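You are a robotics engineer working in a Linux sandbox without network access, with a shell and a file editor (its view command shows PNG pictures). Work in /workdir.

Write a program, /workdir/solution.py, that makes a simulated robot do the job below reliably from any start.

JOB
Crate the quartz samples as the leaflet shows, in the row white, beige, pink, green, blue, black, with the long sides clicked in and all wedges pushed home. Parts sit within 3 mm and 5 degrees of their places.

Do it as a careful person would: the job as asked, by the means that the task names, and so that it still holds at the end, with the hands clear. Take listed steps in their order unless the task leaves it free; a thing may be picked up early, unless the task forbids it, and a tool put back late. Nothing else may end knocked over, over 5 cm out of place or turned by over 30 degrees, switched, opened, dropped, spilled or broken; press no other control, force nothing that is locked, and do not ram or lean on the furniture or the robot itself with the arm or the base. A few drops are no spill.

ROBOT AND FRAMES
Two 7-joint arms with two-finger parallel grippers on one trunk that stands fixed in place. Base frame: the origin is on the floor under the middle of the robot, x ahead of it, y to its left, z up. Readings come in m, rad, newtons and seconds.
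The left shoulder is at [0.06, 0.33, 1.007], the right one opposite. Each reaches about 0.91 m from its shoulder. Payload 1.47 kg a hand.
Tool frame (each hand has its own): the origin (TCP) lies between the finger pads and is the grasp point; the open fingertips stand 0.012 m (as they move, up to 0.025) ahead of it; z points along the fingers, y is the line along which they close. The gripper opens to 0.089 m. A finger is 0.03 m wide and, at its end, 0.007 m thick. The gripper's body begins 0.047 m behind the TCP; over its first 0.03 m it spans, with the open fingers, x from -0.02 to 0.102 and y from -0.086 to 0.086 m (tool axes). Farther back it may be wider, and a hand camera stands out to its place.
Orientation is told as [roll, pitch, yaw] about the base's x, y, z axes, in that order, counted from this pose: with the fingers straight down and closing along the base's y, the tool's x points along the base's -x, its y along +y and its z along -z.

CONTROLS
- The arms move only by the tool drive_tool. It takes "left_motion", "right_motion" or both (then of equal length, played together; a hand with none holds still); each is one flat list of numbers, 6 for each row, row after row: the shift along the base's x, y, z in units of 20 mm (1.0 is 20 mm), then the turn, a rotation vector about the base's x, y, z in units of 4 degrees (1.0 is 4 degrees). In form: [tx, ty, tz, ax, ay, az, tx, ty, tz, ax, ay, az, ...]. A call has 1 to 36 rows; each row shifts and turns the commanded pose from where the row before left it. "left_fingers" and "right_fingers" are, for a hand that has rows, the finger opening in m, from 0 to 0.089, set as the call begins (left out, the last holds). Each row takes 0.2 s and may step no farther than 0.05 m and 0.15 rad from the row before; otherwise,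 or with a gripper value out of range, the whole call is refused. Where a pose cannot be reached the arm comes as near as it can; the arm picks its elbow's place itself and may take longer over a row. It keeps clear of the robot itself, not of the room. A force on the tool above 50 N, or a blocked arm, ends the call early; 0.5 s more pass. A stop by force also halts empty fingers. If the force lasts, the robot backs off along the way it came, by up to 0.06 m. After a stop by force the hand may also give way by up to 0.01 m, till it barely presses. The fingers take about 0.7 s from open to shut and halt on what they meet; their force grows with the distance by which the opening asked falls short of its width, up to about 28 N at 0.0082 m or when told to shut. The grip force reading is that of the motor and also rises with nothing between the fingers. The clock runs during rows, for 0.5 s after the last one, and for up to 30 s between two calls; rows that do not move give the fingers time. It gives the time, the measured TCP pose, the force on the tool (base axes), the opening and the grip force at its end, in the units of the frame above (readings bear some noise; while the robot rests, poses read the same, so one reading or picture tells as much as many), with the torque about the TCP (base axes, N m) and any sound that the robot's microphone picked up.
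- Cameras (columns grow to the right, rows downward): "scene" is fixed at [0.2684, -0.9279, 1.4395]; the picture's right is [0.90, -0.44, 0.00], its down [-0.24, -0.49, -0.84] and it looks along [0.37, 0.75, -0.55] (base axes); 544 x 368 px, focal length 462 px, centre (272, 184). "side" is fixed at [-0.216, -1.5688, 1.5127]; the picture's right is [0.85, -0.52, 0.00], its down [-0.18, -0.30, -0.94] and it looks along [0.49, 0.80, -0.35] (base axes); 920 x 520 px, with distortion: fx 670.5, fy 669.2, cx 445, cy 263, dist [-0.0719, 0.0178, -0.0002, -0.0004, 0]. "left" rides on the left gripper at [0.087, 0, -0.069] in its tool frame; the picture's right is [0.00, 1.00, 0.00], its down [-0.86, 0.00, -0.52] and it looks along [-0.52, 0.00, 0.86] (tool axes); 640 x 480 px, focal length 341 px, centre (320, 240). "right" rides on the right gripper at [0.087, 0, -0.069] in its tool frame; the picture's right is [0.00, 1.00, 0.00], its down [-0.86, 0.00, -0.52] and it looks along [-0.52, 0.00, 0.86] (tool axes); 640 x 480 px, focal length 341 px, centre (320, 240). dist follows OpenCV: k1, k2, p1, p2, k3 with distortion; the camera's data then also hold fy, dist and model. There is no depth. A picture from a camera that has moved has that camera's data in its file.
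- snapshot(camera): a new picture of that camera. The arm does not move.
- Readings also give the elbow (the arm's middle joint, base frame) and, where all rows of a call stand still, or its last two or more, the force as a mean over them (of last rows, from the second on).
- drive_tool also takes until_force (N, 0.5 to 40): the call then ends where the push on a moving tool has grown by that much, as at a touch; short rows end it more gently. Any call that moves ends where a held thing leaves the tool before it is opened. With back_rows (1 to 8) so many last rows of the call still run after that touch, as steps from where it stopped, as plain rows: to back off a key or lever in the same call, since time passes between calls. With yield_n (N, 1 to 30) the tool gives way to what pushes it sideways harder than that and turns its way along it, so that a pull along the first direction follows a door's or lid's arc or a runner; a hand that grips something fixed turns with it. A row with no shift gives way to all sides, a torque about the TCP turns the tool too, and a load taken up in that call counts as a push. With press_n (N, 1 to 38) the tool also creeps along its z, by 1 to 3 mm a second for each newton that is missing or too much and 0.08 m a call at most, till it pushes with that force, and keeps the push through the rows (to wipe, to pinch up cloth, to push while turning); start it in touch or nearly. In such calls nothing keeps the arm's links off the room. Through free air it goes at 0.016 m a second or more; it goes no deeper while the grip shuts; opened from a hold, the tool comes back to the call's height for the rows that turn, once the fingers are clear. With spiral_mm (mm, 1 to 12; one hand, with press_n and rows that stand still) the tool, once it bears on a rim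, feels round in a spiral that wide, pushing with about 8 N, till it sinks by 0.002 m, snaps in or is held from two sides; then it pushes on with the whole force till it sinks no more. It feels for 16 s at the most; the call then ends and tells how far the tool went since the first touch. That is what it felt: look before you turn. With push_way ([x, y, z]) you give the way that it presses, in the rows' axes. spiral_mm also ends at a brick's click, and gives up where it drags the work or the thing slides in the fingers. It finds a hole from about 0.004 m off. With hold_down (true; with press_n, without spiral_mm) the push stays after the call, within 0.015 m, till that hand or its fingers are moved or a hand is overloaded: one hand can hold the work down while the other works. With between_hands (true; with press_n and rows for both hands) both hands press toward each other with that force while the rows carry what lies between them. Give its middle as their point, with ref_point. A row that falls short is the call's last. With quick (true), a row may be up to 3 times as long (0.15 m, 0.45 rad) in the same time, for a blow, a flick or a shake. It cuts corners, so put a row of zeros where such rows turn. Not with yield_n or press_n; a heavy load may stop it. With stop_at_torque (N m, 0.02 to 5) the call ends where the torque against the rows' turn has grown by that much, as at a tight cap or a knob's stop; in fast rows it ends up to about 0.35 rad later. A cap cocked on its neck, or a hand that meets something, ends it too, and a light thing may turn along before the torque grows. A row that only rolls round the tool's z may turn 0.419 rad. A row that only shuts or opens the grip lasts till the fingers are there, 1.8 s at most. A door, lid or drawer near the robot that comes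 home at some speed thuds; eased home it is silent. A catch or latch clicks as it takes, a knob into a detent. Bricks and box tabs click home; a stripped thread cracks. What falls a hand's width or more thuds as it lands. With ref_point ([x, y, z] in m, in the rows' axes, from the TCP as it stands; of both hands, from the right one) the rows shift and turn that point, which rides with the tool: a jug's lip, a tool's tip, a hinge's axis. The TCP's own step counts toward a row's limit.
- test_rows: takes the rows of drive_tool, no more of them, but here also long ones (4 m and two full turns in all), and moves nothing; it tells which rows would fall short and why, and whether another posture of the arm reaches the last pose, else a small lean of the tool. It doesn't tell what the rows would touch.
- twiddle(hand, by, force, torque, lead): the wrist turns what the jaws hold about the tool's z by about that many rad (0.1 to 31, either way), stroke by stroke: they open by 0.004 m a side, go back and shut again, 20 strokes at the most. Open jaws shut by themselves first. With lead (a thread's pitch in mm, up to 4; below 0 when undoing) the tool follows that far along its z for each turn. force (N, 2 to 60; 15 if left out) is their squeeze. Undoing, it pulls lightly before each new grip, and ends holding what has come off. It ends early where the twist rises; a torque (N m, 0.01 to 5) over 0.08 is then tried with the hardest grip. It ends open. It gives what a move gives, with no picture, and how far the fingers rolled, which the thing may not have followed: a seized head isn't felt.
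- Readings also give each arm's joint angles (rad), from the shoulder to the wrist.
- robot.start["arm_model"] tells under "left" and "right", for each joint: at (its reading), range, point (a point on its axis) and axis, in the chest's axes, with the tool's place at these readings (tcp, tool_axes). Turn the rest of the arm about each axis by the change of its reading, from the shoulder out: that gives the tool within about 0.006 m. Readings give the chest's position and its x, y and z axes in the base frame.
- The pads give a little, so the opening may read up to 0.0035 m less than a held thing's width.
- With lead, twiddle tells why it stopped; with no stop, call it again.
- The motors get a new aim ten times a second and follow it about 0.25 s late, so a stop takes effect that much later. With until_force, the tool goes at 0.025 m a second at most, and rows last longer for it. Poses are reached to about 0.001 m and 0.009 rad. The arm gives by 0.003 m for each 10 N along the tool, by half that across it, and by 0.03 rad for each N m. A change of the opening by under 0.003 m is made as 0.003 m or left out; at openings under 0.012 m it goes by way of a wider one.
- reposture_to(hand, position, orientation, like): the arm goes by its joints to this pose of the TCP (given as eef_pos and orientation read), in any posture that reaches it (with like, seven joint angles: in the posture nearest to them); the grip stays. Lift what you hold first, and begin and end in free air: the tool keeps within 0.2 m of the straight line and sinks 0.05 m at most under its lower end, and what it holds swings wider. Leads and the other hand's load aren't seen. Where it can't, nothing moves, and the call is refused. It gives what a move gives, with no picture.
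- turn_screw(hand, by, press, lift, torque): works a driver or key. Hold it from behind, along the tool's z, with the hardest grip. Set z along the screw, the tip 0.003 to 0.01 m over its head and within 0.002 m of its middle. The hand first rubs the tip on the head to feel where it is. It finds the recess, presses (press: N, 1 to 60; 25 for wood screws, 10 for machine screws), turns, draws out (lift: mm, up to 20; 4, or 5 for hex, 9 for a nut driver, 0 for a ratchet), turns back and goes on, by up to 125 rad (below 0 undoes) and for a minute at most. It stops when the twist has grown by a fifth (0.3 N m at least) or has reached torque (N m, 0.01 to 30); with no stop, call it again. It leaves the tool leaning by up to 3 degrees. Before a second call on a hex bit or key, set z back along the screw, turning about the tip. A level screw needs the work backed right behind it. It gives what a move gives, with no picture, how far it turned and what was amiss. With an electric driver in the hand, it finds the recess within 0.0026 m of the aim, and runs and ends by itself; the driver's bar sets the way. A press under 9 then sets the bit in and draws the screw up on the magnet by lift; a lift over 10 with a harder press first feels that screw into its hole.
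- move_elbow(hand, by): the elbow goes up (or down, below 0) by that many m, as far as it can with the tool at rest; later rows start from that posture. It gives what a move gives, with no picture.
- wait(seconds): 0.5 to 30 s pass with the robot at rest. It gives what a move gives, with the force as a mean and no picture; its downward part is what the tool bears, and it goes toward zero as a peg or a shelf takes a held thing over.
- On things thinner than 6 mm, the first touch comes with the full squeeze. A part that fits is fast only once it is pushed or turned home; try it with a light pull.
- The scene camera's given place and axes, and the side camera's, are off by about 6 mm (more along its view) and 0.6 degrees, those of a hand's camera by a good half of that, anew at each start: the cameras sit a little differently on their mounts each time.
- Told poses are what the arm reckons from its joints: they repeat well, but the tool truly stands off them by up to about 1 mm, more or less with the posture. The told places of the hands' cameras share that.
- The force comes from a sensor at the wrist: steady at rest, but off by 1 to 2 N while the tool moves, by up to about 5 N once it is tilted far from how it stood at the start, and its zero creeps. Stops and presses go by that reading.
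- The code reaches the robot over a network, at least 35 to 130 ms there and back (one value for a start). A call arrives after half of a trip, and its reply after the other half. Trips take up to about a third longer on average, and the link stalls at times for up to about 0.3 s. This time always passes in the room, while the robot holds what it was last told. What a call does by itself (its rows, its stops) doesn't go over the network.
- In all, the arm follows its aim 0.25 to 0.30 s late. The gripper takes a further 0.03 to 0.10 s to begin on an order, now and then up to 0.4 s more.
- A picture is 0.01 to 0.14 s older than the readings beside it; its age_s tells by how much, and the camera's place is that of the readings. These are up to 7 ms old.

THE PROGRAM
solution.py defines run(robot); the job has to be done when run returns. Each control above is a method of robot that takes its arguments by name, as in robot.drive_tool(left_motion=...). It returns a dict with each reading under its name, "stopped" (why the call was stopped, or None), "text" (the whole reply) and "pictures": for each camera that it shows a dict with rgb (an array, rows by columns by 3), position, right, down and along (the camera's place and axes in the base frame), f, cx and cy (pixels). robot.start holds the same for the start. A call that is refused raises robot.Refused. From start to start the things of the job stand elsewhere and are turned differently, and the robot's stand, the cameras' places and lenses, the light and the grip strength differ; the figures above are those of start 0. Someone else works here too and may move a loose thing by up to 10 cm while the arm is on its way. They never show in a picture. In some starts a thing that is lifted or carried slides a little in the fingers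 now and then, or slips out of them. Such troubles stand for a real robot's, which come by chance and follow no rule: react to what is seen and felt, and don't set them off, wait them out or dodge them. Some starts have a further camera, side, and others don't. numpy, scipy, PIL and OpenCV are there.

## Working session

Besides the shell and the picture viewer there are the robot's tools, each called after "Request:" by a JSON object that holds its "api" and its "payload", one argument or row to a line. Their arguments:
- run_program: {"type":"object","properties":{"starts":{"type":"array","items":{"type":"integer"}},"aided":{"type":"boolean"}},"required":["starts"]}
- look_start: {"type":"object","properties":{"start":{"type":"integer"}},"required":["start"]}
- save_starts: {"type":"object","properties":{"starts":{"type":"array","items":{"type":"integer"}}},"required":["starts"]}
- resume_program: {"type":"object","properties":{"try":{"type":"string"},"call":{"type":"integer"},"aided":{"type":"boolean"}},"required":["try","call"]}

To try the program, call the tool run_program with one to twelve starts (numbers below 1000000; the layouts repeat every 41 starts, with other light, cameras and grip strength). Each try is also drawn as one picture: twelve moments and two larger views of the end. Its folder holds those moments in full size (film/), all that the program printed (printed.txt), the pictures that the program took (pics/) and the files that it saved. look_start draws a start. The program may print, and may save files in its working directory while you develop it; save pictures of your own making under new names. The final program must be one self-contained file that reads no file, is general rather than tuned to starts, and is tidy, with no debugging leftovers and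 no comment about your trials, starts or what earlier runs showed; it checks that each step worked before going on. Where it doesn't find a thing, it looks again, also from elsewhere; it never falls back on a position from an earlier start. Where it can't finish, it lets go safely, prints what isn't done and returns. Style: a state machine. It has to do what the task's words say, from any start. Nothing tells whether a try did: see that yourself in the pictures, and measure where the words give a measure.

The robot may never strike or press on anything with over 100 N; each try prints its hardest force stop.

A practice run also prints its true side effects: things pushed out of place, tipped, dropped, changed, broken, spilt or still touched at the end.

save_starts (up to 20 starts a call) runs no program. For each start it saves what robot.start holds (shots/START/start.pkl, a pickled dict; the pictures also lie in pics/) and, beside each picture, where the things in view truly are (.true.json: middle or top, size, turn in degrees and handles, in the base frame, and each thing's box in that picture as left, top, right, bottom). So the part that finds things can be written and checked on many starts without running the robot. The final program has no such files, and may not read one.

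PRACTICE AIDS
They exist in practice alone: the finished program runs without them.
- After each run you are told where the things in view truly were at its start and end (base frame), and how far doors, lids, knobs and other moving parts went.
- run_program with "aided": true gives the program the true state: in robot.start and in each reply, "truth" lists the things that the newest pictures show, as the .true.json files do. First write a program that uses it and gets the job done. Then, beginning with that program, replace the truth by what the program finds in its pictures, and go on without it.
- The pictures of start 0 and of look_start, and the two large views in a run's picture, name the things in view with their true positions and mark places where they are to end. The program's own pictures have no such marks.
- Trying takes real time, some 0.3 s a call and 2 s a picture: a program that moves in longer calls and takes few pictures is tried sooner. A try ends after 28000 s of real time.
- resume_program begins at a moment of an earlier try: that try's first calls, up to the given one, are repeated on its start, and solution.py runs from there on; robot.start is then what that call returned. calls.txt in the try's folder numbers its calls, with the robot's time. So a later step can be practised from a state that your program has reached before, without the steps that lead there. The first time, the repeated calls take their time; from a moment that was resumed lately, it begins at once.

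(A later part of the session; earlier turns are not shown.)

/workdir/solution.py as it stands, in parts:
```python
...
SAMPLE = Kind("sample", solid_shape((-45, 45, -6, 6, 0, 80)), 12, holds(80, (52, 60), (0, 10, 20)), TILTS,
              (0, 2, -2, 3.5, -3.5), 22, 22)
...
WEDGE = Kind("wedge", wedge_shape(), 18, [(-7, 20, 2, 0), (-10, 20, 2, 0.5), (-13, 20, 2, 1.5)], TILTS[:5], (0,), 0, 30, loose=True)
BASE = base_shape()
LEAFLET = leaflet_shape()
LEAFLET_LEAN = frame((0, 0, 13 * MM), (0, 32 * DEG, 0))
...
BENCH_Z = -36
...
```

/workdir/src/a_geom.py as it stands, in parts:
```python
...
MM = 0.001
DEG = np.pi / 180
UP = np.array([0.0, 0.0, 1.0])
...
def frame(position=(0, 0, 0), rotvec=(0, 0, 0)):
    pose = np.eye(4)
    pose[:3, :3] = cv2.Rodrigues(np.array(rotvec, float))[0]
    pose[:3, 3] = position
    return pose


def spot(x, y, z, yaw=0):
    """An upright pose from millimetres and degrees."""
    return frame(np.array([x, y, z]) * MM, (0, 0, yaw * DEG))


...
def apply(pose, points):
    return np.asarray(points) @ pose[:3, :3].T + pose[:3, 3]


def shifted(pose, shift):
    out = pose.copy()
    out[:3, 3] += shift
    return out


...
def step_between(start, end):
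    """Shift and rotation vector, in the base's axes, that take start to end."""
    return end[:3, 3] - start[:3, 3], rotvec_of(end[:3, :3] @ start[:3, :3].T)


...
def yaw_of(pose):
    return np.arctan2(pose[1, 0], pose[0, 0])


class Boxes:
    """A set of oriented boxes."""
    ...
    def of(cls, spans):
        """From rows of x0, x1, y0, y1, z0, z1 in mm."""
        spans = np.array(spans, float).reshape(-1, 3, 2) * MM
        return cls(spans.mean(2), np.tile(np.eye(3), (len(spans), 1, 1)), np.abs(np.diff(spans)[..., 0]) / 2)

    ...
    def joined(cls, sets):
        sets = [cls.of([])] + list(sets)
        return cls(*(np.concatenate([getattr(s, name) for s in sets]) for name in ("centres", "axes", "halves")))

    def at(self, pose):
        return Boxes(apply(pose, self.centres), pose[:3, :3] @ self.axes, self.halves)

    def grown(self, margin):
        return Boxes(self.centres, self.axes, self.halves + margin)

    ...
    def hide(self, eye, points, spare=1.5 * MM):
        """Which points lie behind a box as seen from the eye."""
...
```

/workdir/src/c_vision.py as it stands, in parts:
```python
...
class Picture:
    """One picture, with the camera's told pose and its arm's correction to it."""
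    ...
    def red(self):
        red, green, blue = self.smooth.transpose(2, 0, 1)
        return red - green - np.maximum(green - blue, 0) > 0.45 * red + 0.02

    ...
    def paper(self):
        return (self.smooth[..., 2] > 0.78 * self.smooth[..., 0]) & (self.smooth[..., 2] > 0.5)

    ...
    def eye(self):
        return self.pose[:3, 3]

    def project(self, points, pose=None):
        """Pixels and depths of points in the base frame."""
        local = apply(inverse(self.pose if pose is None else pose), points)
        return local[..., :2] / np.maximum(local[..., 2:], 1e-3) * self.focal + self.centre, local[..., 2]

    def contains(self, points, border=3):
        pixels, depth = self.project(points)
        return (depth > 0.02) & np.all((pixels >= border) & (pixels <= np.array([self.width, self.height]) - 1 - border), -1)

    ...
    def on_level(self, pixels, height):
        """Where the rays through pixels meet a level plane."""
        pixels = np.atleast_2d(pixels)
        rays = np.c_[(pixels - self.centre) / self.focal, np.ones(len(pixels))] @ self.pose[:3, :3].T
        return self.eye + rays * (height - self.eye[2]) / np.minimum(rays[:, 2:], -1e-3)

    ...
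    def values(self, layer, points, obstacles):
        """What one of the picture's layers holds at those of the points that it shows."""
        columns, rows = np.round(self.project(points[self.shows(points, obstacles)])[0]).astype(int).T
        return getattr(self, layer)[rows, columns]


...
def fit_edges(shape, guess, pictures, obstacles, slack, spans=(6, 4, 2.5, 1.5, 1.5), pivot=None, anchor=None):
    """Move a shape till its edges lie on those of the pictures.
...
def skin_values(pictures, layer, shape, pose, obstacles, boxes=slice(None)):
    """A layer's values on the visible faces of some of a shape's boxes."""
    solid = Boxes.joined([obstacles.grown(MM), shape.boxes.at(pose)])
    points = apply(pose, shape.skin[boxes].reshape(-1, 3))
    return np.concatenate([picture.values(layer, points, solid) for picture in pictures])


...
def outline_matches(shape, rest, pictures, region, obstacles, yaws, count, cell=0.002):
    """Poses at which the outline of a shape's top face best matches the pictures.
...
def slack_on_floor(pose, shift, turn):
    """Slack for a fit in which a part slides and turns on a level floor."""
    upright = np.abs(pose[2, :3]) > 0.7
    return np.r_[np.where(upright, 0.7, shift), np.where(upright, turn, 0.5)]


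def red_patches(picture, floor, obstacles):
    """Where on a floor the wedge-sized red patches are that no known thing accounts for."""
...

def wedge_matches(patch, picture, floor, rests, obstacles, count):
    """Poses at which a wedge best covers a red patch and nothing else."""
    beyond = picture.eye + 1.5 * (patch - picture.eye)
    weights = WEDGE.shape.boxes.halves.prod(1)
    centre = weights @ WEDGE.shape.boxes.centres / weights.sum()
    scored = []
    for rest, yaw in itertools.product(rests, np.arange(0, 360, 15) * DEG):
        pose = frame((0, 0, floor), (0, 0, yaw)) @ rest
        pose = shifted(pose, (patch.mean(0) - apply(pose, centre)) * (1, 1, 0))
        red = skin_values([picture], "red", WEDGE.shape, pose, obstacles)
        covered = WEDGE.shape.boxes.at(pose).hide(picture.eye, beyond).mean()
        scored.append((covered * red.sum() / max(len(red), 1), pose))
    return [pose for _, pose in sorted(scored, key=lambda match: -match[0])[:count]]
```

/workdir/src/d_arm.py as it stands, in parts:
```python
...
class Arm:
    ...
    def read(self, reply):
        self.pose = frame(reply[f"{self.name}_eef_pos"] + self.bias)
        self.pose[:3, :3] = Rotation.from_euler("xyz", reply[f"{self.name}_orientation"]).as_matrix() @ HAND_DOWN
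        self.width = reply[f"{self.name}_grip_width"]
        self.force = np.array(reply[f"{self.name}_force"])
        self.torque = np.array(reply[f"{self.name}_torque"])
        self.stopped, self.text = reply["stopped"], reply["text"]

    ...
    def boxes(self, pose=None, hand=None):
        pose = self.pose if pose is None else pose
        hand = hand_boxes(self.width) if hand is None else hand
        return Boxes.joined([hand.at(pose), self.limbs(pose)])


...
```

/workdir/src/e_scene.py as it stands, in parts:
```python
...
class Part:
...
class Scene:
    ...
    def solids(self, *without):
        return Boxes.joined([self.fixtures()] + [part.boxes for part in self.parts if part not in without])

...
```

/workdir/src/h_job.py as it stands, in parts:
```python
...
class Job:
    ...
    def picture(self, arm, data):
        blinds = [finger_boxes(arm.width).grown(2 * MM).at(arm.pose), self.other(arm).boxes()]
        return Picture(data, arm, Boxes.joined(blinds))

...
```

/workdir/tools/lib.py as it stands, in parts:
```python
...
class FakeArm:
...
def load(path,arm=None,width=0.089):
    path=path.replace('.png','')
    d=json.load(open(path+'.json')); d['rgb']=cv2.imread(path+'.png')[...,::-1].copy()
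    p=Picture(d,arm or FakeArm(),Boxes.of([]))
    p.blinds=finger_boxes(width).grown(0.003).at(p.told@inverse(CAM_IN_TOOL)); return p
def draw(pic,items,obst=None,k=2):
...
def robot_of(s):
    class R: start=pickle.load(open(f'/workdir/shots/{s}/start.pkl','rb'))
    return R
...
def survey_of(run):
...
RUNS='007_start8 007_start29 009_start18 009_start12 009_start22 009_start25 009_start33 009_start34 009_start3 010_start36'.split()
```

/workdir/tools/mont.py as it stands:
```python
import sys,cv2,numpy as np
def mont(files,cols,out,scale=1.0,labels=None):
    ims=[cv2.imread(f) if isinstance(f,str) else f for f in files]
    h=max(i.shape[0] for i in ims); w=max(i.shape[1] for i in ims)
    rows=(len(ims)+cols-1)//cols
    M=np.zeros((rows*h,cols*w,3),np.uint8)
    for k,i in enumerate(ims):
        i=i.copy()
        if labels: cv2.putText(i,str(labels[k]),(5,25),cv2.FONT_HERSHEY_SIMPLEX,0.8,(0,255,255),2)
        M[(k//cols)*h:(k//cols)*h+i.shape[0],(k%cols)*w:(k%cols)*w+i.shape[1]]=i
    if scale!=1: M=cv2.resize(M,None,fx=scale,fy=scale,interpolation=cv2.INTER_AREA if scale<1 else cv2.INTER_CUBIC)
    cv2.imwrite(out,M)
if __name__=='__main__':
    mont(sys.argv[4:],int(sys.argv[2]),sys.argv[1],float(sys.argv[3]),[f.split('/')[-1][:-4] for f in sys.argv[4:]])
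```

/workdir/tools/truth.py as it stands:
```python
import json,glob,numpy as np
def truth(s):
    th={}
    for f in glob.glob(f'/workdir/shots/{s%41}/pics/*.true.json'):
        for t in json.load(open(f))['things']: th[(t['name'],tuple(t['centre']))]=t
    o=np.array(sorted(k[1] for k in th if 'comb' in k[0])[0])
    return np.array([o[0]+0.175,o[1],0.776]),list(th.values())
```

View /workdir/view/m.png

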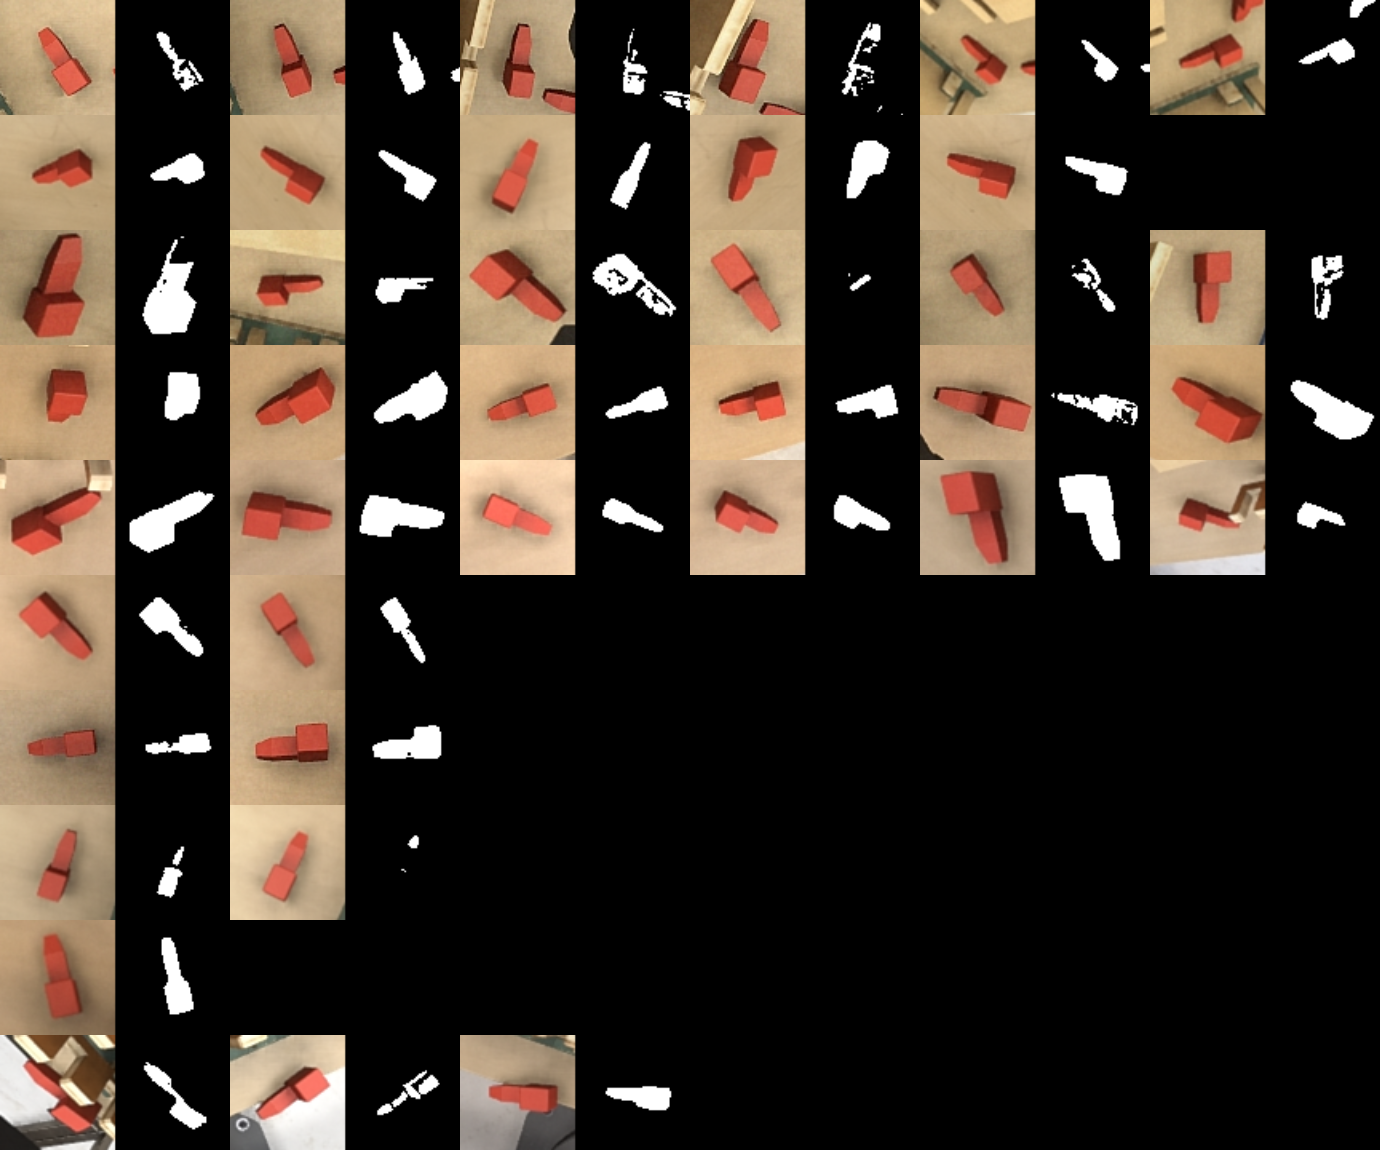

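```bash
cd /workdir && python3 - <<'EOF'
import re
p='src/c_vision.py'; s=open(p).read()
s=s.replace("> 0.45 * red + 0.02","> 0.26 * red + 0.02")
i=s.index("def wedge_matches")
s=s[:i]+'''def wedge_matches(patch, picture, rest, floor, obstacles):
    """The two poses, both resting as given, at which a wedge best covers a red patch and nothing else."""
    beyond = picture.eye + 1.5 * (patch - picture.eye)
    scored = []
    for yaw in np.arange(0, 360, 15) * DEG:
        pose = frame((0, 0, floor), (0, 0, yaw)) @ rest
        centre = apply(pose, np.array([10, 0, 8.5]) * MM)
        pose = shifted(pose, picture.on_level(picture.project(patch)[0].mean(0), centre[2])[0] - centre)
        red = skin_values([picture], "red", WEDGE.shape, pose, obstacles)
        covered = WEDGE.shape.boxes.at(pose).hide(picture.eye, beyond).mean()
        scored.append((covered * red.sum() / max(len(red), 1), pose))
    scored.sort(key=lambda match: -match[0])
    best = scored[0][1]
    return [best, next(pose for _, pose in scored if np.linalg.norm(step_between(best, pose)[1]) > 1)]
'''
open(p,'w').write(s)
EOF
cat > tools/t4.py <<'EOF'
exec(open('/workdir/tools/lib.py').read())
def resting(shape, rotvec):
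    pose=frame(rotvec=np.array(rotvec)*DEG)
    return shifted(pose,-apply(pose,shape.corners)[:,2].min()*UP)
rests=[resting(WEDGE.shape,r) for r in((0,0,0),(90,0,0),(-90,0,0),(180,0,0),(0,-90,0))]
ims=[]
for run in (sys.argv[1:] or RUNS):
    sc,pics,tr=survey_of(run); t=time.time()
    P=sc.station[:3,3]; fl=P[2]+BENCH_Z*MM
    def rel(p): return np.round(np.r_[(p[:3,3]-P)[:2]*1000,yaw_of(p)/DEG],1)
    found=[]
    for pic in pics:
        for patch in red_patches(pic,fl,sc.solids().grown(0.003)):
            m=patch.mean(0)-P
            if not(-0.28<m[0]<0.36 and abs(m[1])<0.65): continue
            if sc.solids().grown(0.003).hide(pic.eye,patch).mean()>0.5: continue
            near=[p for p in pics if p.contains(patch.mean(0)[None]).all()]
            fits=[fit_edges(WEDGE.shape,g,near,sc.solids(),slack_on_floor(g,4,10)) for rest in rests for g in wedge_matches(patch,pic,rest,fl,sc.solids())]
            fits.sort(key=lambda f:-f.share); best=fits[0]
            red=skin_values(pics,'red',WEDGE.shape,best.pose,sc.solids())
            found.append((best,red.mean() if len(red) else 0,len(red),[round(f.share,2) for f in fits[1:4]]))
            if best.share>0.5 and red.mean()>0.7: sc.parts.append(Part(WEDGE,best.pose))
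    print(run,round(time.time()-t,1))
    for f,r,n,o in found: print('    ',rel(f.pose),'up',f.pose[2,:3].round(0),round(f.share,2),f.count,round(r,2),n,o)
EOF
python3 tools/t4.py
```

```text
007_start8 3.0
     [-164.7  157.1  -79.8] up [ 0. -0. -1.] 0.21 1116 0.66 672 [0.2, 0.18, 0.17]
     [-147.6  238.5    1.9] up [-0.  0.  1.] 0.63 757 0.8 523 [0.28, 0.28, 0.27]
     [-212.8 -181.5   61. ] up [0. 0. 1.] 0.71 901 0.76 719 [0.47, 0.35, 0.32]
     [-164.5  126.6    0.6] up [0. 0. 1.] 0.68 1089 0.83 724 [0.43, 0.34, 0.31]
     [-165.1  169.6   86.1] up [-0.  0.  1.] 0.67 829 0.78 582 [0.45, 0.39, 0.33]
     [-117.3  238.3 -175.8] up [ 0. -1. -0.] 0.21 549 0.47 323 [0.2, 0.19, 0.17]
     [-138.9  214.9   25.9] up [-0. -1.  0.] 0.22 683 0.33 449 [0.21, 0.17, 0.17]
007_start29 2.9
     [200.1  77.1 -43.6] up [-0.  0.  1.] 0.61 823 0.82 518 [0.41, 0.31, 0.27]
     [190.9  60.4 -13.2] up [-0.  0.  1.] 0.2 667 0.39 399 [0.17, 0.16, 0.15]
     [-170.9  127.7   70.2] up [-0.  0.  1.] 0.65 896 0.83 599 [0.34, 0.25, 0.25]
     [-144.4 -132.8   10.6] up [ 0. -0.  1.] 0.66 1180 0.83 766 [0.38, 0.31, 0.26]
     [112.3 465.9  97.8] up [-0.  0.  1.] 0.73 150 0.68 107 [0.52, 0.43, 0.43]
     [112.2 466.   97.7] up [-0.  0.  1.] 0.72 150 0.69 107 [0.51, 0.43, 0.42]
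     [208.8  46.8 135.7] up [-0. -0. -1.] 0.19 757 0.4 549 [0.15, 0.15, 0.15]
     [229.9  54.8 149.5] up [-0. -1. -0.] 0.15 529 0.59 409 [0.13, 0.12, 0.12]
009_start18 3.0
     [ -21.8  229.8 -156.2] up [-0.  0.  1.] 0.58 960 0.78 720 [0.39, 0.38, 0.29]
     [141.3 -69.8  94. ] up [ 0. -0.  1.] 0.61 904 0.81 665 [0.38, 0.27, 0.26]
     [-175.9  124.8   94.6] up [-0.  0.  1.] 0.59 779 0.79 520 [0.35, 0.26, 0.24]
     [-44.4 202.2  27. ] up [-0.  0. -1.] 0.19 870 0.34 619 [0.15, 0.15, 0.15]
     [-162.4 -371.    81.8] up [0. 0. 1.] 0.66 431 0.74 301 [0.44, 0.42, 0.36]
     [-40.5 203.   27.4] up [-0.  0. -1.] 0.18 939 0.28 620 [0.17, 0.17, 0.17]
     [-19.3 215.8 178.6] up [-0. -0.  1.] 0.21 658 0.49 494 [0.18, 0.18, 0.18]
009_start12 2.6
     [ 39.3 176.6 173.3] up [ 0. -0.  1.] 0.68 1125 0.88 764 [0.4, 0.32, 0.26]
     [-182.5  185.4   87.7] up [-0. -0.  1.] 0.68 790 0.83 513 [0.46, 0.42, 0.35]
     [-193.  -155.1  170.5] up [-0. -0.  1.] 0.63 875 0.86 568 [0.43, 0.37, 0.26]
     [-159.5  213.  -111. ] up [-0.  1.  0.] 0.19 711 0.31 395 [0.17, 0.14, 0.14]
     [ 31.8 435.2   5.1] up [-0. -0.  1.] 0.8 143 0.91 127 [0.66, 0.4, 0.38]
     [  1.  183.7 -15.3] up [-0. -0.  1.] 0.18 785 0.47 426 [0.11, 0.1, 0.09]
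009_start22 3.2
     [-103.9   30.9   86.8] up [-0. -0.  1.] 0.69 956 0.86 666 [0.48, 0.35, 0.3]
     [-156.7  177.  -133.3] up [-0.  0.  1.] 0.62 872 0.87 588 [0.43, 0.3, 0.26]
     [-123.2 -143.4  175.5] up [-0.  0.  1.] 0.67 947 0.85 621 [0.41, 0.37, 0.24]
     [ -85.7  505.9 -132.2] up [ 0. -0.  1.] 0.76 183 0.71 136 [0.6, 0.46, 0.38]
     [-99.5  79.1 -97. ] up [-0. -0.  1.] 0.22 834 0.33 396 [0.17, 0.15, 0.15]
     [-161.9 -142.9    3.4] up [-0. -1. -0.] 0.12 878 0.48 473 [0.11, 0.09, 0.08]
009_start25 3.4
     [-44.4 217.8 114.1] up [0. 0. 1.] 0.61 786 0.75 500 [0.42, 0.37, 0.27]
     [-194.5  231.8  -95.2] up [ 0. -0.  1.] 0.63 641 0.82 541 [0.46, 0.4, 0.31]
     [-203.4 -220.  -142.4] up [-0.  1.  0.] 0.28 404 0.44 264 [0.23, 0.22, 0.18]
     [-210.7 -214.   -52.3] up [0. 0. 1.] 0.62 380 0.86 237 [0.31, 0.3, 0.28]
     [-25.8 491.9  58.5] up [ 0. -0. -1.] 0.34 236 0.3 151 [0.26, 0.25, 0.24]
     [ -25.6  491.8 -124.6] up [0. 0. 1.] 0.68 187 0.76 135 [0.51, 0.39, 0.3]
     [-204.2  186.2   75.8] up [-0.  1.  0.] 0.19 514 0.53 397 [0.17, 0.16, 0.15]
     [-199.4  202.9   77.9] up [ 0.  1. -0.] 0.23 475 0.55 288 [0.2, 0.16, 0.16]
     [-195.7  182.8   92.2] up [-0.  0.  1.] 0.2 575 0.29 282 [0.18, 0.15, 0.14]
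009_start33 3.7
     [-113.1  157.4  -52. ] up [ 1. -0.  0.] 0.15 991 0.37 675 [0.15, 0.14, 0.13]
     [150.6 158.9 137.3] up [ 0. -0.  1.] 0.63 877 0.87 607 [0.4, 0.29, 0.25]
     [-138.1  192.4  -38. ] up [0. 0. 1.] 0.66 942 0.79 721 [0.47, 0.35, 0.35]
     [146.7 155.3 134.3] up [ 0. -1. -0.] 0.21 846 0.48 572 [0.2, 0.2, 0.18]
     [-199.1 -222.8  -73.7] up [ 0. -0.  1.] 0.21 394 0.62 252 [0.2, 0.18, 0.18]
     [-195.8 -237.5   90.9] up [-0.  0. -1.] 0.23 371 0.47 309 [0.23, 0.22, 0.21]
     [ 67.5 464.   98.2] up [ 0. -0.  1.] 0.74 180 0.77 124 [0.55, 0.41, 0.4]
     [-193.1 -252.5  109.4] up [-0.  0.  1.] 0.59 365 0.79 314 [0.31, 0.26, 0.24]
     [146.8 154.1 131. ] up [-0. -1. -0.] 0.23 776 0.51 585 [0.22, 0.17, 0.17]
     [146.9 154.1 123.8] up [-0. -1.  0.] 0.21 630 0.56 574 [0.2, 0.2, 0.19]
009_start34 2.5
     [ 59.3 164.8 168.2] up [-0.  0.  1.] 0.62 1078 0.84 742 [0.34, 0.26, 0.26]
     [-146.9  245.2 -100.5] up [ 0. -0. -1.] 0.19 594 0.63 447 [0.17, 0.15, 0.14]
     [-206.9 -185.1   76.1] up [0. 0. 1.] 0.7 597 0.78 548 [0.48, 0.38, 0.33]
     [-179.5  218.9   13.2] up [-0.  1. -0.] 0.15 740 0.38 524 [0.11, 0.1, 0.09]
     [-145.2  241.6 -130.8] up [-0.  0.  1.] 0.6 590 0.83 468 [0.4, 0.31, 0.28]
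     [-81.8 467.3  -1.2] up [ 0. -0.  1.] 0.77 180 0.61 135 [0.68, 0.44, 0.41]
     [-81.8 467.3  -1.2] up [ 0. -0.  1.] 0.77 180 0.61 135 [0.68, 0.44, 0.42]
009_start3 2.9
     [-119.3  133.9  117.7] up [-0. -0.  1.] 0.21 923 0.57 632 [0.2, 0.17, 0.16]
     [-127.2  132.2  103.1] up [-0. -0.  1.] 0.56 822 0.74 580 [0.39, 0.31, 0.3]
     [-199.7 -141.4 -100. ] up [-0. -0.  1.] 0.57 678 0.76 457 [0.36, 0.36, 0.25]
     [-219.5  -96.9   63.7] up [-0. -0. -1.] 0.21 624 0.64 341 [0.16, 0.16, 0.16]
     [-210.4  -77.    81.3] up [0. 0. 1.] 0.56 531 0.78 334 [0.37, 0.31, 0.27]
     [ 121.   494.9 -135.5] up [ 0. -1. -0.] 0.16 152 0.29 120 [0.16, 0.15, 0.15]
     [ 86.6 473.9  21.8] up [0. 0. 1.] 0.64 132 0.72 114 [0.47, 0.46, 0.31]
     [  37.1 -453.5 -159.6] up [ 1. -0. -0.] 0.1 457 0.0 282 [0.09, 0.09, 0.09]
010_start36 5.4
     [-102.9  175.3 -116.7] up [-0.  1.  0.] 0.14 1148 0.3 707 [0.12, 0.11, 0.11]
     [-120.4  170.  -166.1] up [ 0. -0.  1.] 0.68 1008 0.83 686 [0.42, 0.25, 0.2]
     [-134.6  256.  -120.1] up [-0. -0.  1.] 0.62 691 0.82 532 [0.32, 0.28, 0.21]
     [-228.3   17.6  101. ] up [-0. -1.  0.] 0.16 635 0.23 401 [0.13, 0.12, 0.12]
     [-237.6   -6.2   94.6] up [0. 0. 1.] 0.35 479 0.86 342 [0.27, 0.17, 0.17]
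     [-232.5   -5.2  103.7] up [-0. -0.  1.] 0.65 526 0.87 347 [0.38, 0.35, 0.27]
     [-184.5 -259.3 -162.3] up [ 1.  0. -0.] 0.16 305 0.41 190 [0.16, 0.15, 0.15]
     [-192.6 -300.2   95.6] up [-0.  0.  1.] 0.67 371 0.87 237 [0.44, 0.41, 0.31]
     [-120.1  155.   168.9] up [ 0. -0.  1.] 0.22 911 0.46 534 [0.18, 0.18, 0.16]
     [-139.5  248.3 -116.5] up [ 0. -1. -0.] 0.18 755 0.44 544 [0.17, 0.17, 0.16]
     [-117.8  153.4 -176.6] up [0. 0. 1.] 0.21 993 0.22 626 [0.2, 0.19, 0.16]
     [-151.3  231.    53.7] up [-0.  1. -0.] 0.19 565 0.55 313 [0.19, 0.16, 0.15]
     [-149.4  165.1    8.8] up [-0.  1. -0.] 0.22 919 0.48 353 [0.15, 0.14, 0.12]
```

```bash
cd /workdir && cat >> src/c_vision.py <<'EOF'


def find_leaflet(pictures, station, obstacles):
    """The leaflet's pose, by the lower edge of its white sheet; None if it doesn't show."""
    xs, ys = np.meshgrid(np.arange(0, 400, 4), np.arange(-700, 300, 4))
    points = apply(station, np.dstack([xs, ys, np.full(xs.shape, BENCH_Z + 13)]).reshape(-1, 3) * MM)
    white, views = np.zeros((2, len(points)), np.float32)
    for picture in pictures:
        seen = picture.contains(points)
        seen[seen] = ~picture.blinds.hide(picture.eye, points[seen])
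        columns, rows = np.round(picture.project(points[seen])[0]).astype(int).T
        white[seen] += 2.0 * picture.paper[rows, columns] - 1
        views[seen] += 1
    white = (white / np.maximum(views, 1)).reshape(xs.shape)
    best = (0.3, None)
    for yaw in range(-30, 31, 2):
        kernel = np.zeros((131, 81), np.float32)
        for across, reach, weight in ((5, 250, -1), (5, 210, 2), (-9, 250, -1)):
            for x, y, _ in apply(spot(0, 0, 0, yaw), [(across, along, 0) for along in range(-reach, reach + 1, 10)]):
                kernel[65 + round(y / 4), 40 + round(x / 4)] += weight / 100
        score = cv2.filter2D(white, -1, kernel, borderType=cv2.BORDER_CONSTANT)
        score[:, :25] = 0
        if score.max() > best[0]:
            best = (score.max(), spot(xs.flat[score.argmax()], ys.flat[score.argmax()], BENCH_Z, yaw))
    print(best[0])
    return None if best[1] is None else station @ best[1] @ LEAFLET_LEAN
EOF
cat > tools/t6.py <<'EOF'
exec(open('/workdir/tools/lib.py').read())
ims=[]
for run in RUNS:
    sc,pics,tr=survey_of(run); t=time.time()
    L=find_leaflet(pics,sc.station,sc.solids())
    print(run,None if L is None else (np.round((L[:3,3]-sc.station[:3,3])*1000),round(yaw_of(L)/DEG)),round(time.time()-t,1))
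    s=int(run.split('start')[1])
    if L is not None:
        ims.append(cv2.resize(draw(pics[-2],[(LEAFLET,L,(0,0,255))],k=2),(400,300),interpolation=cv2.INTER_AREA))
        sp=load(f'/workdir/runs/{run}/pics/000_scene.png'); sp.blinds=Boxes.of([])
        ims.append(cv2.resize(draw(sp,[(LEAFLET,L,(0,0,255))],k=2),(400,300),interpolation=cv2.INTER_AREA))
    out=[]
    for p in sc.parts:
        if p.kind is SAMPLE:
            vals=[]
            for pic in pics:
                wood=skin_values([pic],'smooth',BASE,sc.station,sc.solids()) if 0 else pic.values('smooth',apply(sc.station,np.array([[x,y,0] for x in(-68,0,68) for y in range(-120,121,20)])*MM),sc.solids().grown(-0.0005))
                v=skin_values([pic],'smooth',SAMPLE.shape,p.pose,sc.solids(p))
                if len(wood)>3 and len(v): vals.append(v/np.median(wood,0))
            vals=np.concatenate(vals); out.append(np.median(vals,0).round(2))
    print('   ',*out)
while len(ims)%4: ims.append(ims[0]*0)
cv2.imwrite('/workdir/view/m.png',np.vstack([np.hstack(ims[i:i+4]) for i in range(0,len(ims),4)]))
EOF
python3 tools/t6.py
```

```text
0.9582857
007_start8 (array([ 208., -272.,  -23.]), 2) 0.2
    [0.68 0.59 0.54] [0.42 0.51 0.5 ] [0.33 0.35 0.4 ] [0.76 0.76 0.88] [0.38 0.45 0.6 ] [0.68 0.52 0.57]
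0.99994445
007_start29 (array([ 196., -264.,  -23.]), -4) 0.2
    [0.64 0.57 0.51] [0.4  0.48 0.46] [0.34 0.34 0.38] [0.77 0.77 0.83] [0.38 0.45 0.59] [0.67 0.52 0.56]
0.82561904
009_start18 (array([ 225., -271.,  -23.]), -2) 0.2
    [0.63 0.56 0.5 ] [0.42 0.44 0.43] [0.34 0.33 0.36] [0.78 0.79 0.89] [0.39 0.42 0.57] [0.73 0.55 0.59]
0.7205
009_start12 (array([ 204., -232.,  -23.]), -6) 0.2
    [0.63 0.56 0.49] [0.43 0.49 0.47] [0.37 0.39 0.44] [0.79 0.82 0.93] [0.38 0.48 0.61] [0.68 0.54 0.59]
0.6985079
009_start22 (array([ 232., -160.,  -23.]), 2) 0.2
    [0.65 0.55 0.5 ] [0.4  0.46 0.45] [0.37 0.37 0.39] [0.81 0.8  0.88] [0.39 0.42 0.59] [0.72 0.55 0.61]
0.91396827
009_start25 (array([ 174., -329.,  -23.]), -14) 0.2
    [0.64 0.56 0.51] [0.39 0.44 0.43] [0.29 0.3  0.34] [0.76 0.77 0.86] [0.39 0.43 0.57] [0.72 0.55 0.61]
0.971461
009_start33 (array([ 187., -328.,  -23.]), 6) 0.2
    [0.59 0.54 0.48] [0.39 0.46 0.46] [0.33 0.37 0.46] [0.75 0.78 0.88] [0.35 0.4  0.56] [0.65 0.5  0.55]
0.91514283
009_start34 (array([ 220., -292.,  -23.]), 2) 0.2
    [0.67 0.6  0.52] [0.36 0.44 0.42] [0.34 0.36 0.39] [0.77 0.77 0.87] [0.35 0.4  0.55] [0.71 0.55 0.6 ]
0.7032864
009_start3 (array([ 171., -277.,  -23.]), 10) 0.2
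    [0.63 0.54 0.45] [0.39 0.46 0.46] [0.35 0.36 0.41] [0.78 0.77 0.86] [0.4  0.46 0.58] [0.7  0.57 0.61]
0.8770158
010_start36 (array([ 196., -156.,  -23.]), 6) 0.2
    [0.67 0.57 0.51] [0.33 0.39 0.36] [0.3  0.32 0.37] [0.74 0.75 0.84] [0.37 0.43 0.57] [0.69 0.55 0.6 ]
```

View /workdir/view/m.png

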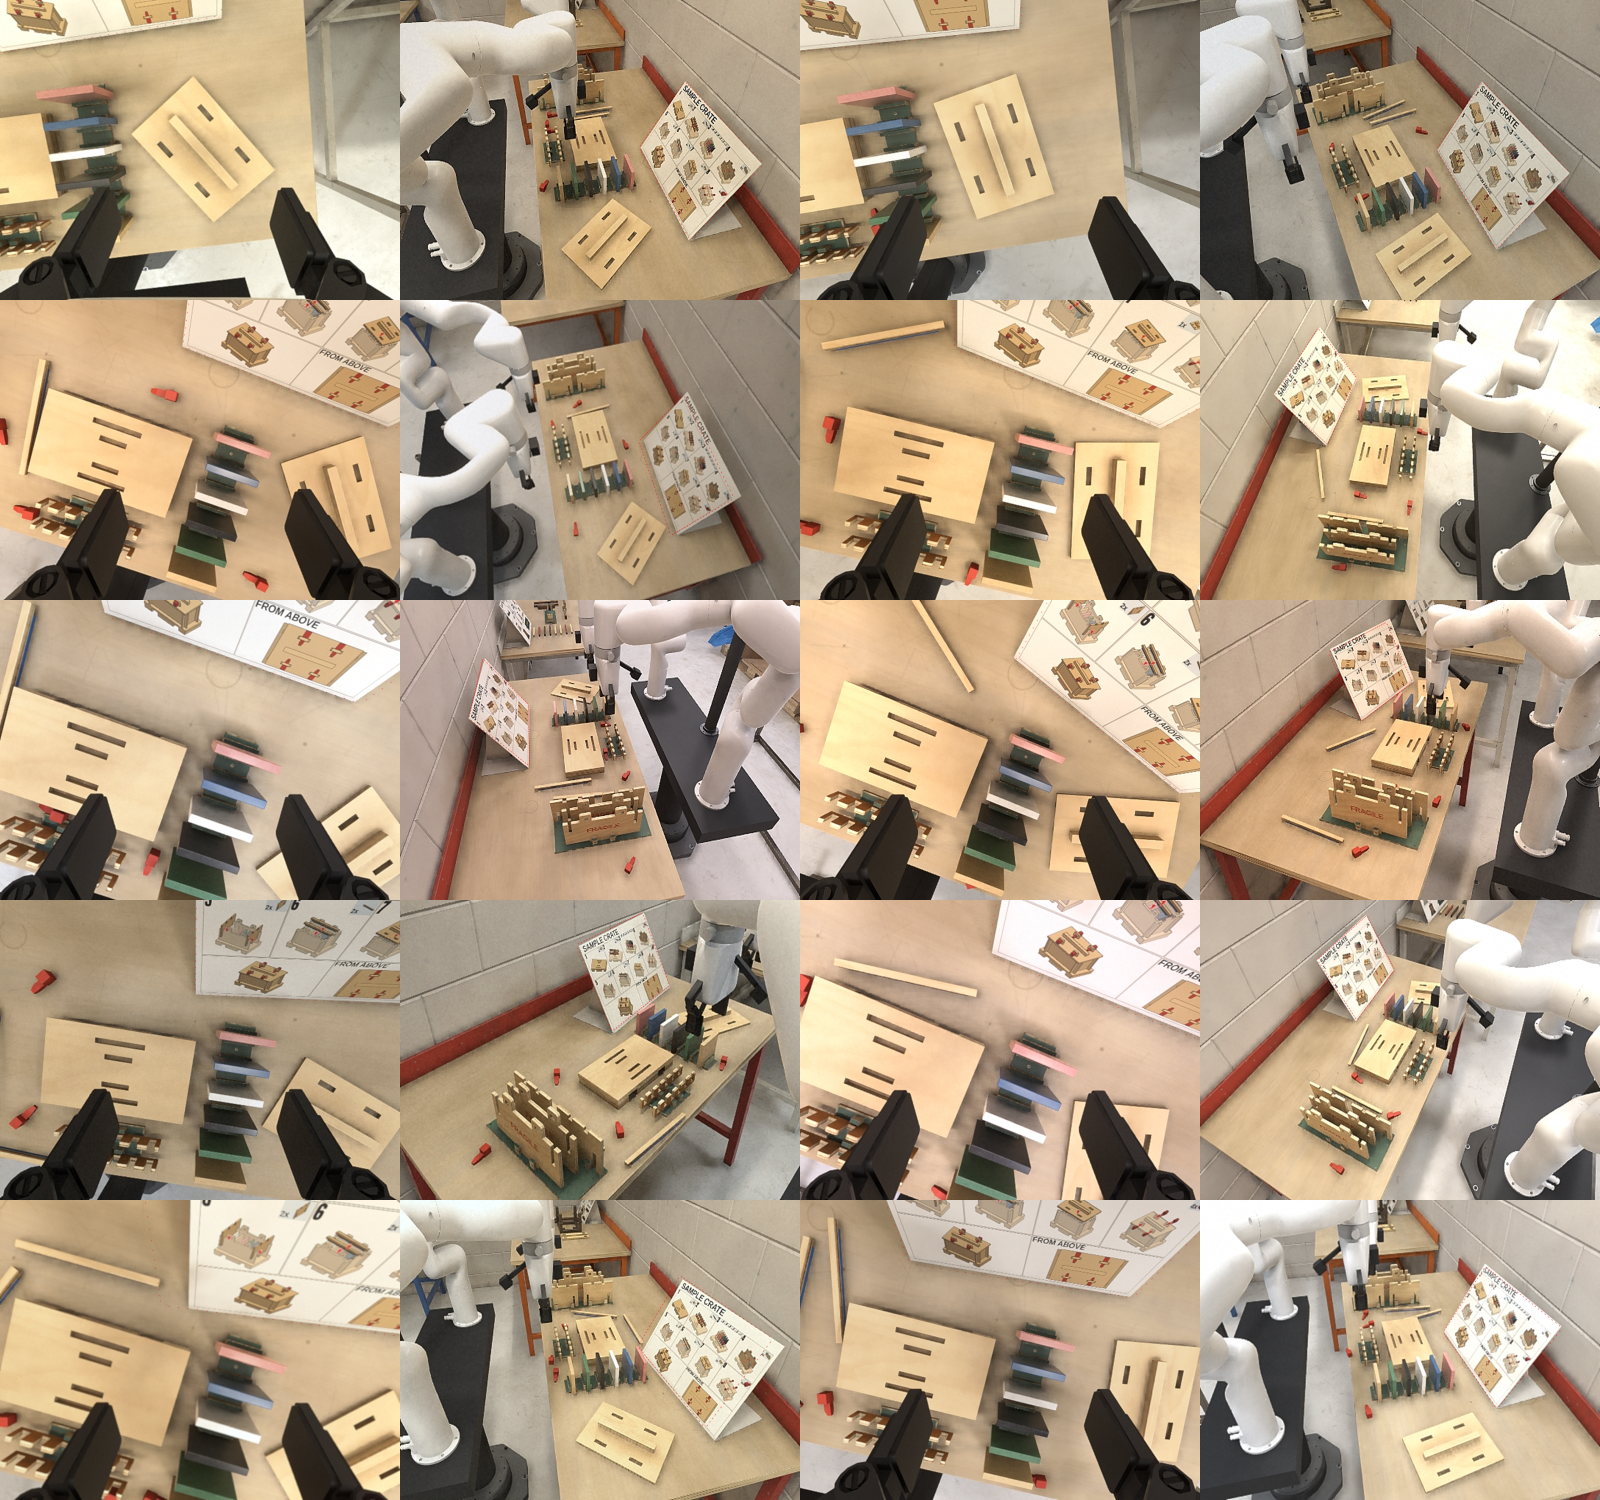

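```bash
cd /workdir && sed -i '/^    print(best\[0\])$/d' src/c_vision.py && head -c 2500 runs/008_start8/calls.txt; echo ...; tail -n 5 runs/008_start8/calls.txt | cut -c1-200; head -n 14 runs/008_start8/printed.txt | cut -c1-150; cat > tools/t7.py <<'EOF'
exec(open('/workdir/tools/lib.py').read())
for s in range(40):
    R=robot_of(s); job=Job(R); P,_=truth(s); t=time.time(); out=[]
    pics=[job.picture(a,R.start['pictures'][a.name]) for a in job.arms]+[Picture(R.start['pictures']['scene'],FakeArm(),Boxes.joined([a.boxes() for a in job.arms]))]
    for pic in pics:
        g=outline_matches(BASE,np.eye(4),[pic],(0.3,0.95,-0.4,0.4,0.776),Boxes.of([]),np.arange(-12,12.1,2)*DEG,2)
        f=max([fit_edges(BASE,x,[pic],Boxes.of([]),(10,10,3,0,0,3)) for x in g],key=lambda f:f.share*f.count)
        out.append(f'{np.round((f.pose[:3,3]-P)*1000)} {f.share:.2f} {f.count}')
    print(s,*out,f'{time.time()-t:.1f}',sep=' | ')
EOF
python3 tools/t7.py
```

```text
1 7.1 s drive_tool
2 9.2 s drive_tool
3 9.3 s snapshot
4 12.8 s drive_tool
5 12.8 s snapshot
6 16.9 s drive_tool
7 17.0 s snapshot
8 21.9 s drive_tool
9 22.0 s snapshot
10 25.9 s drive_tool
11 26.0 s snapshot
12 30.4 s drive_tool
13 35.5 s drive_tool
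14 35.6 s snapshot
15 39.8 s drive_tool
16 39.9 s snapshot
17 44.8 s drive_tool
18 44.8 s snapshot
19 48.9 s drive_tool
20 49.0 s snapshot
21 52.5 s drive_tool
22 52.6 s snapshot
23 58.2 s drive_tool
24 62.5 s drive_tool
25 62.6 s snapshot
26 63.5 s drive_tool
27 66.5 s drive_tool
28 67.6 s drive_tool
29 68.6 s drive_tool
30 69.7 s drive_tool
31 70.7 s drive_tool
32 72.4 s drive_tool
33 73.6 s drive_tool
34 77.5 s drive_tool
35 78.6 s drive_tool
36 79.6 s drive_tool
37 80.7 s drive_tool
38 81.7 s drive_tool
39 81.8 s snapshot
40 82.9 s drive_tool
41 84.0 s drive_tool
42 85.0 s drive_tool
43 86.1 s drive_tool
44 88.4 s drive_tool
45 89.8 s drive_tool
46 91.7 s drive_tool
47 91.8 s snapshot
48 94.0 s drive_tool
49 94.1 s snapshot
50 95.0 s drive_tool
51 98.2 s drive_tool
52 99.3 s drive_tool
53 100.9 s drive_tool
54 102.2 s drive_tool
55 105.1 s drive_tool
56 106.1 s drive_tool
57 107.2 s drive_tool
58 108.2 s drive_tool
59 109.3 s drive_tool
60 109.4 s snapshot
61 110.5 s drive_tool
62 111.5 s drive_tool
63 112.6 s drive_tool
64 114.8 s drive_tool
65 116.3 s drive_tool
66 117.9 s drive_tool
67 118.0 s snapshot
68 123.1 s drive_tool
69 127.2 s drive_tool
70 127.3 s snapshot
71 128.2 s drive_tool
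72 131.4 s drive_tool
73 132.5 s drive_tool
74 133.6 s drive_tool
75 134.6 s drive_tool
76 135.7 s drive_tool
77 137.3 s drive_tool
78 138.8 s drive_tool
79 144.3 s drive_tool
80 145.3 s drive_tool
81 146.4 s drive_tool
82 147.4 s drive_tool
83 148.5 s drive_tool
84 148.6 s snapshot
85 149.7 s drive_tool
86 150.7 s drive_tool
87 154.0 s drive_tool
88 155.5 s drive_tool
89 157.3 s drive_tool
90 157.4 s snapshot
91 162.8 s drive_tool
92 168.1 s drive_tool
93 168.2 s snapshot
94 169.0 s drive_tool
95 172.3 s drive_tool
96 173.3 s drive_tool
97 174.4 s drive_tool
98 175.4 s drive_tool
99 176.5 s drive_tool
100 178.1 s drive_tool
101 179.6 s drive_tool
102 185.5 s drive_tool
103 186.6 s drive_tool
104 187.6 s drive_tool
105 188.7 s drive_tool
106 189.7 s drive_tool
107 189.8 s snapshot
108 190.9 s drive_tool
109 192.0 s drive_tool
110 193.0 s drive_tool
111 194.1 s drive_tool
112 196.9 s drive_tool
113 198.8 s drive_tool
114 200.4 s drive_tool
115 200.5 s snapshot
116 205.1 s drive_tool
117 209.2 s drive_tool
118 209.3 s snap...
340 600.0 s drive_tool
341 601.6 s drive_tool
342 603.1 s drive_tool
343 604.8 s drive_tool
344 606.2 s drive_tool
   #1 t=7.1 r rows=29 {'right_fingers': 0.089} pos=[ 360.2 -561.4 1099.5] F=[0.0, 0.2, -0.3] T=[-0.04, -0.01, 0.0] w=88.8 g=0.1 J7=-0.35  right joints
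   #2 t=9.2 l rows=7 {'left_fingers': 0.089} pos=[473.1 -44.2 965.6] F=[-0.9, -0.3, -0.7] T=[0.03, -0.15, -0.03] w=88.8 g=0.0 J7=-2.11  left joints al
   #3 snapshot {'camera': 'left'}
   #4 t=12.8 l rows=14 {'left_fingers': 0.089} pos=[444.6 -25.6 961.2] F=[-1.1, -0.1, -0.5] T=[0.01, -0.19, -0.02] w=88.8 g=0.0 J7=-0.69  left joints 
   #5 snapshot {'camera': 'left'}
   #6 t=16.9 l rows=17 {'left_fingers': 0.089} pos=[457.3  63.  967.6] F=[-0.4, -0.6, 0.8] T=[0.1, -0.02, 0.04] w=88.8 g=0.0 J7=0.12  left joints allo
   #7 snapshot {'camera': 'left'}
   #8 t=21.9 l rows=21 {'left_fingers': 0.089} pos=[565.9  91.1 965.5] F=[0.9, -0.2, 0.8] T=[0.06, 0.09, -0.06] w=88.8 g=0.0 J7=1.35  left joints allo
   #9 snapshot {'camera': 'left'}
   #10 t=25.9 l rows=16 {'left_fingers': 0.089} pos=[417.3   7.3 953. ] F=[-1.2, -0.3, -0.4] T=[0.03, -0.18, 0.0] w=88.8 g=0.1 J7=2.08  left joints al
   #11 snapshot {'camera': 'left'}
   #12 t=30.4 l rows=18 {'left_fingers': 0.089} pos=[ 359.3  559.9 1100. ] F=[-0.7, -0.5, -0.3] T=[0.06, -0.12, 0.02] w=88.8 g=0.0 J7=0.15  left joint
   #13 t=35.5 r rows=22 {'right_fingers': 0.089} pos=[501.1 -83.7 952.6] F=[0.2, -0.3, 0.0] T=[0.04, 0.02, 0.05] w=88.8 g=0.0 J7=-1.74  right joints a
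   #14 snapshot {'camera': 'right'}
0 | [-3. -2.  4.] 0.91 154 | [-0. -1.  2.] 0.89 118 | [ -7. -26.  -6.] 0.79 190 | 0.9
1 | [ 3. -4.  3.] 0.95 177 | [1. 5. 1.] 0.84 162 | [ 3.  4. -3.] 0.93 190 | 1.0
2 | [ 0. -1. -1.] 0.94 152 | [ 3. -3.  0.] 0.89 165 | [-16. -17.  -4.] 0.84 190 | 1.0
3 | [-0.  1. -0.] 0.93 175 | [4. 2. 7.] 0.84 125 | [-7.  2.  1.] 0.89 190 | 1.0
4 | [ 3.  2. -1.] 0.86 177 | [-2.  2.  0.] 0.93 152 | [ 4.  7. -3.] 0.90 184 | 0.9
5 | [-1. -0.  2.] 0.85 180 | [-7.  0.  5.] 0.90 187 | [  0. -15.   2.] 0.87 190 | 0.9
6 | [-0. -1.  1.] 0.87 175 | [3. 5. 1.] 0.86 104 | [ -26. -359.    0.] 0.38 145 | 0.9
7 | [ 4.  3. -0.] 0.86 182 | [2. 3. 3.] 0.90 164 | [ 5.  5. -1.] 0.93 185 | 0.9
8 | [-3.  0.  1.] 0.96 190 | [ 6. -5. -7.] 0.89 173 | [ 5.  8. -0.] 0.87 174 | 0.9
9 | [ 2. -3.  2.] 0.94 186 | [0. 0. 4.] 0.87 153 | [ 5. -1. -0.] 0.95 190 | 0.9
10 | [ 0.  2. -2.] 0.91 182 | [-5. -3.  4.] 0.96 161 | [-19.   6.  -5.] 0.83 190 | 0.9
11 | [ 3.  0. -5.] 0.90 190 | [-4.  1.  3.] 0.86 161 | [-16.  -6.   0.] 0.93 190 | 0.9
12 | [-1. -3.  1.] 0.92 178 | [ 4.  1. -0.] 0.92 115 | [-2.  3.  1.] 0.94 190 | 1.0
13 | [ 4. -2. -2.] 0.89 185 | [-4.  5.  8.] 0.88 126 | [ 273. -168.    0.] 0.37 190 | 1.0
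14 | [-3. -0.  3.] 0.94 172 | [-2. -2. -3.] 0.90 108 | [  6. -11.  -3.] 0.93 190 | 0.9
15 | [ 1. -7.  5.] 0.87 172 | [-1. -1. -3.] 0.89 170 | [  6. -13.  -1.] 0.85 182 | 0.9
16 | [-2.  2. -1.] 0.94 190 | [-2. -3.  2.] 0.87 156 | [ 14. -11.   0.] 0.92 190 | 0.9
17 | [-3. -2.  1.] 0.90 129 | [ 2. -3. -4.] 0.91 152 | [4. 3. 0.] 0.87 166 | 0.9
18 | [-1.  0.  7.] 0.86 174 | [-1.  5.  1.] 0.85 138 | [20. -2.  2.] 0.91 190 | 1.1
19 | [8. 4. 2.] 0.91 153 | [-2. -4.  0.] 0.82 137 | [ 23. -11.   0.] 0.91 60 | 0.9
20 | [-1.  9. -2.] 0.88 190 | [-3. -0.  4.] 0.93 162 | [ 6. -5.  1.] 0.92 190 | 0.9
21 | [ 4.  5. -2.] 0.79 183 | [-1. -2.  0.] 0.91 162 | [2. 7. 4.] 0.86 190 | 0.8
22 | [-2.  1.  5.] 0.91 190 | [ 3. -2.  2.] 0.93 160 | [-2. -1.  2.] 0.95 190 | 0.9
23 | [-1. -1.  1.] 0.89 189 | [ 1. -4. -0.] 0.94 176 | [-8. -2. -0.] 0.94 190 | 1.0
24 | [1. 1. 4.] 0.91 156 | [ 1. -2. -3.] 0.85 170 | [-4.  0.  3.] 0.91 190 | 1.0
25 | [ 3. -2.  2.] 0.90 182 | [1. 1. 5.] 0.90 161 | [ -6. -10.   4.] 0.78 190 | 1.0
26 | [ 0. -3. -2.] 0.93 174 | [ 4. -2. -6.] 0.90 136 | [9. 9. 1.] 0.94 190 | 0.9
27 | [ 2. -1. -2.] 0.94 165 | [ 3.  4. -4.] 0.96 98 | [-6.  2.  1.] 0.94 178 | 0.9
28 | [ 2. -2.  5.] 0.84 190 | [-1.  3. -0.] 0.92 168 | [-8. -2.  3.] 0.92 190 | 0.9
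29 | [ 5.  1. -5.] 0.88 172 | [ 3.  1. -2.] 0.93 84 | [-2. -0. -2.] 0.92 190 | 0.9
30 | [-3.  4.  1.] 0.90 176 | [0. 2. 1.] 0.93 88 | [ 8. -4.  1.] 0.95 190 | 0.9
31 | [-1.  2.  0.] 0.94 190 | [3. 1. 6.] 0.93 184 | [4. 2. 1.] 0.94 190 | 1.0
32 | [-1. -3. -4.] 0.88 172 | [ 2. -5.  2.] 0.87 144 | [ 8.  6. -2.] 0.93 190 | 0.9
33 | [ 5. -1. -0.] 0.95 173 | [ 3. -2.  0.] 0.91 154 | [-8.  1.  2.] 0.94 190 | 0.9
34 | [ 1. -2.  0.] 0.86 174 | [ 0. -1.  2.] 0.91 128 | [-4.  8.  3.] 0.93 190 | 0.9
35 | [-6.  4.  3.] 0.87 186 | [-1. -1.  5.] 0.92 160 | [-11.  -5.   2.] 0.92 190 | 0.9
36 | [ 3.  2. -7.] 0.88 186 | [ 0.  5. -4.] 0.87 184 | [-3.  7.  3.] 0.84 190 | 1.0
37 | [-1.  3.  2.] 0.96 190 | [ 3. -0. -1.] 0.90 164 | [ 5. -6.  4.] 0.88 190 | 0.9
38 | [-1. -3. -3.] 0.87 175 | [ 1. -0. -0.] 0.92 140 | [-2. 10. -2.] 0.94 190 | 1.0
39 | [ 7. -0. -5.] 0.90 190 | [-2. -2.  4.] 0.93 167 | [-11.   4.   1.] 0.86 190 | 0.9
```

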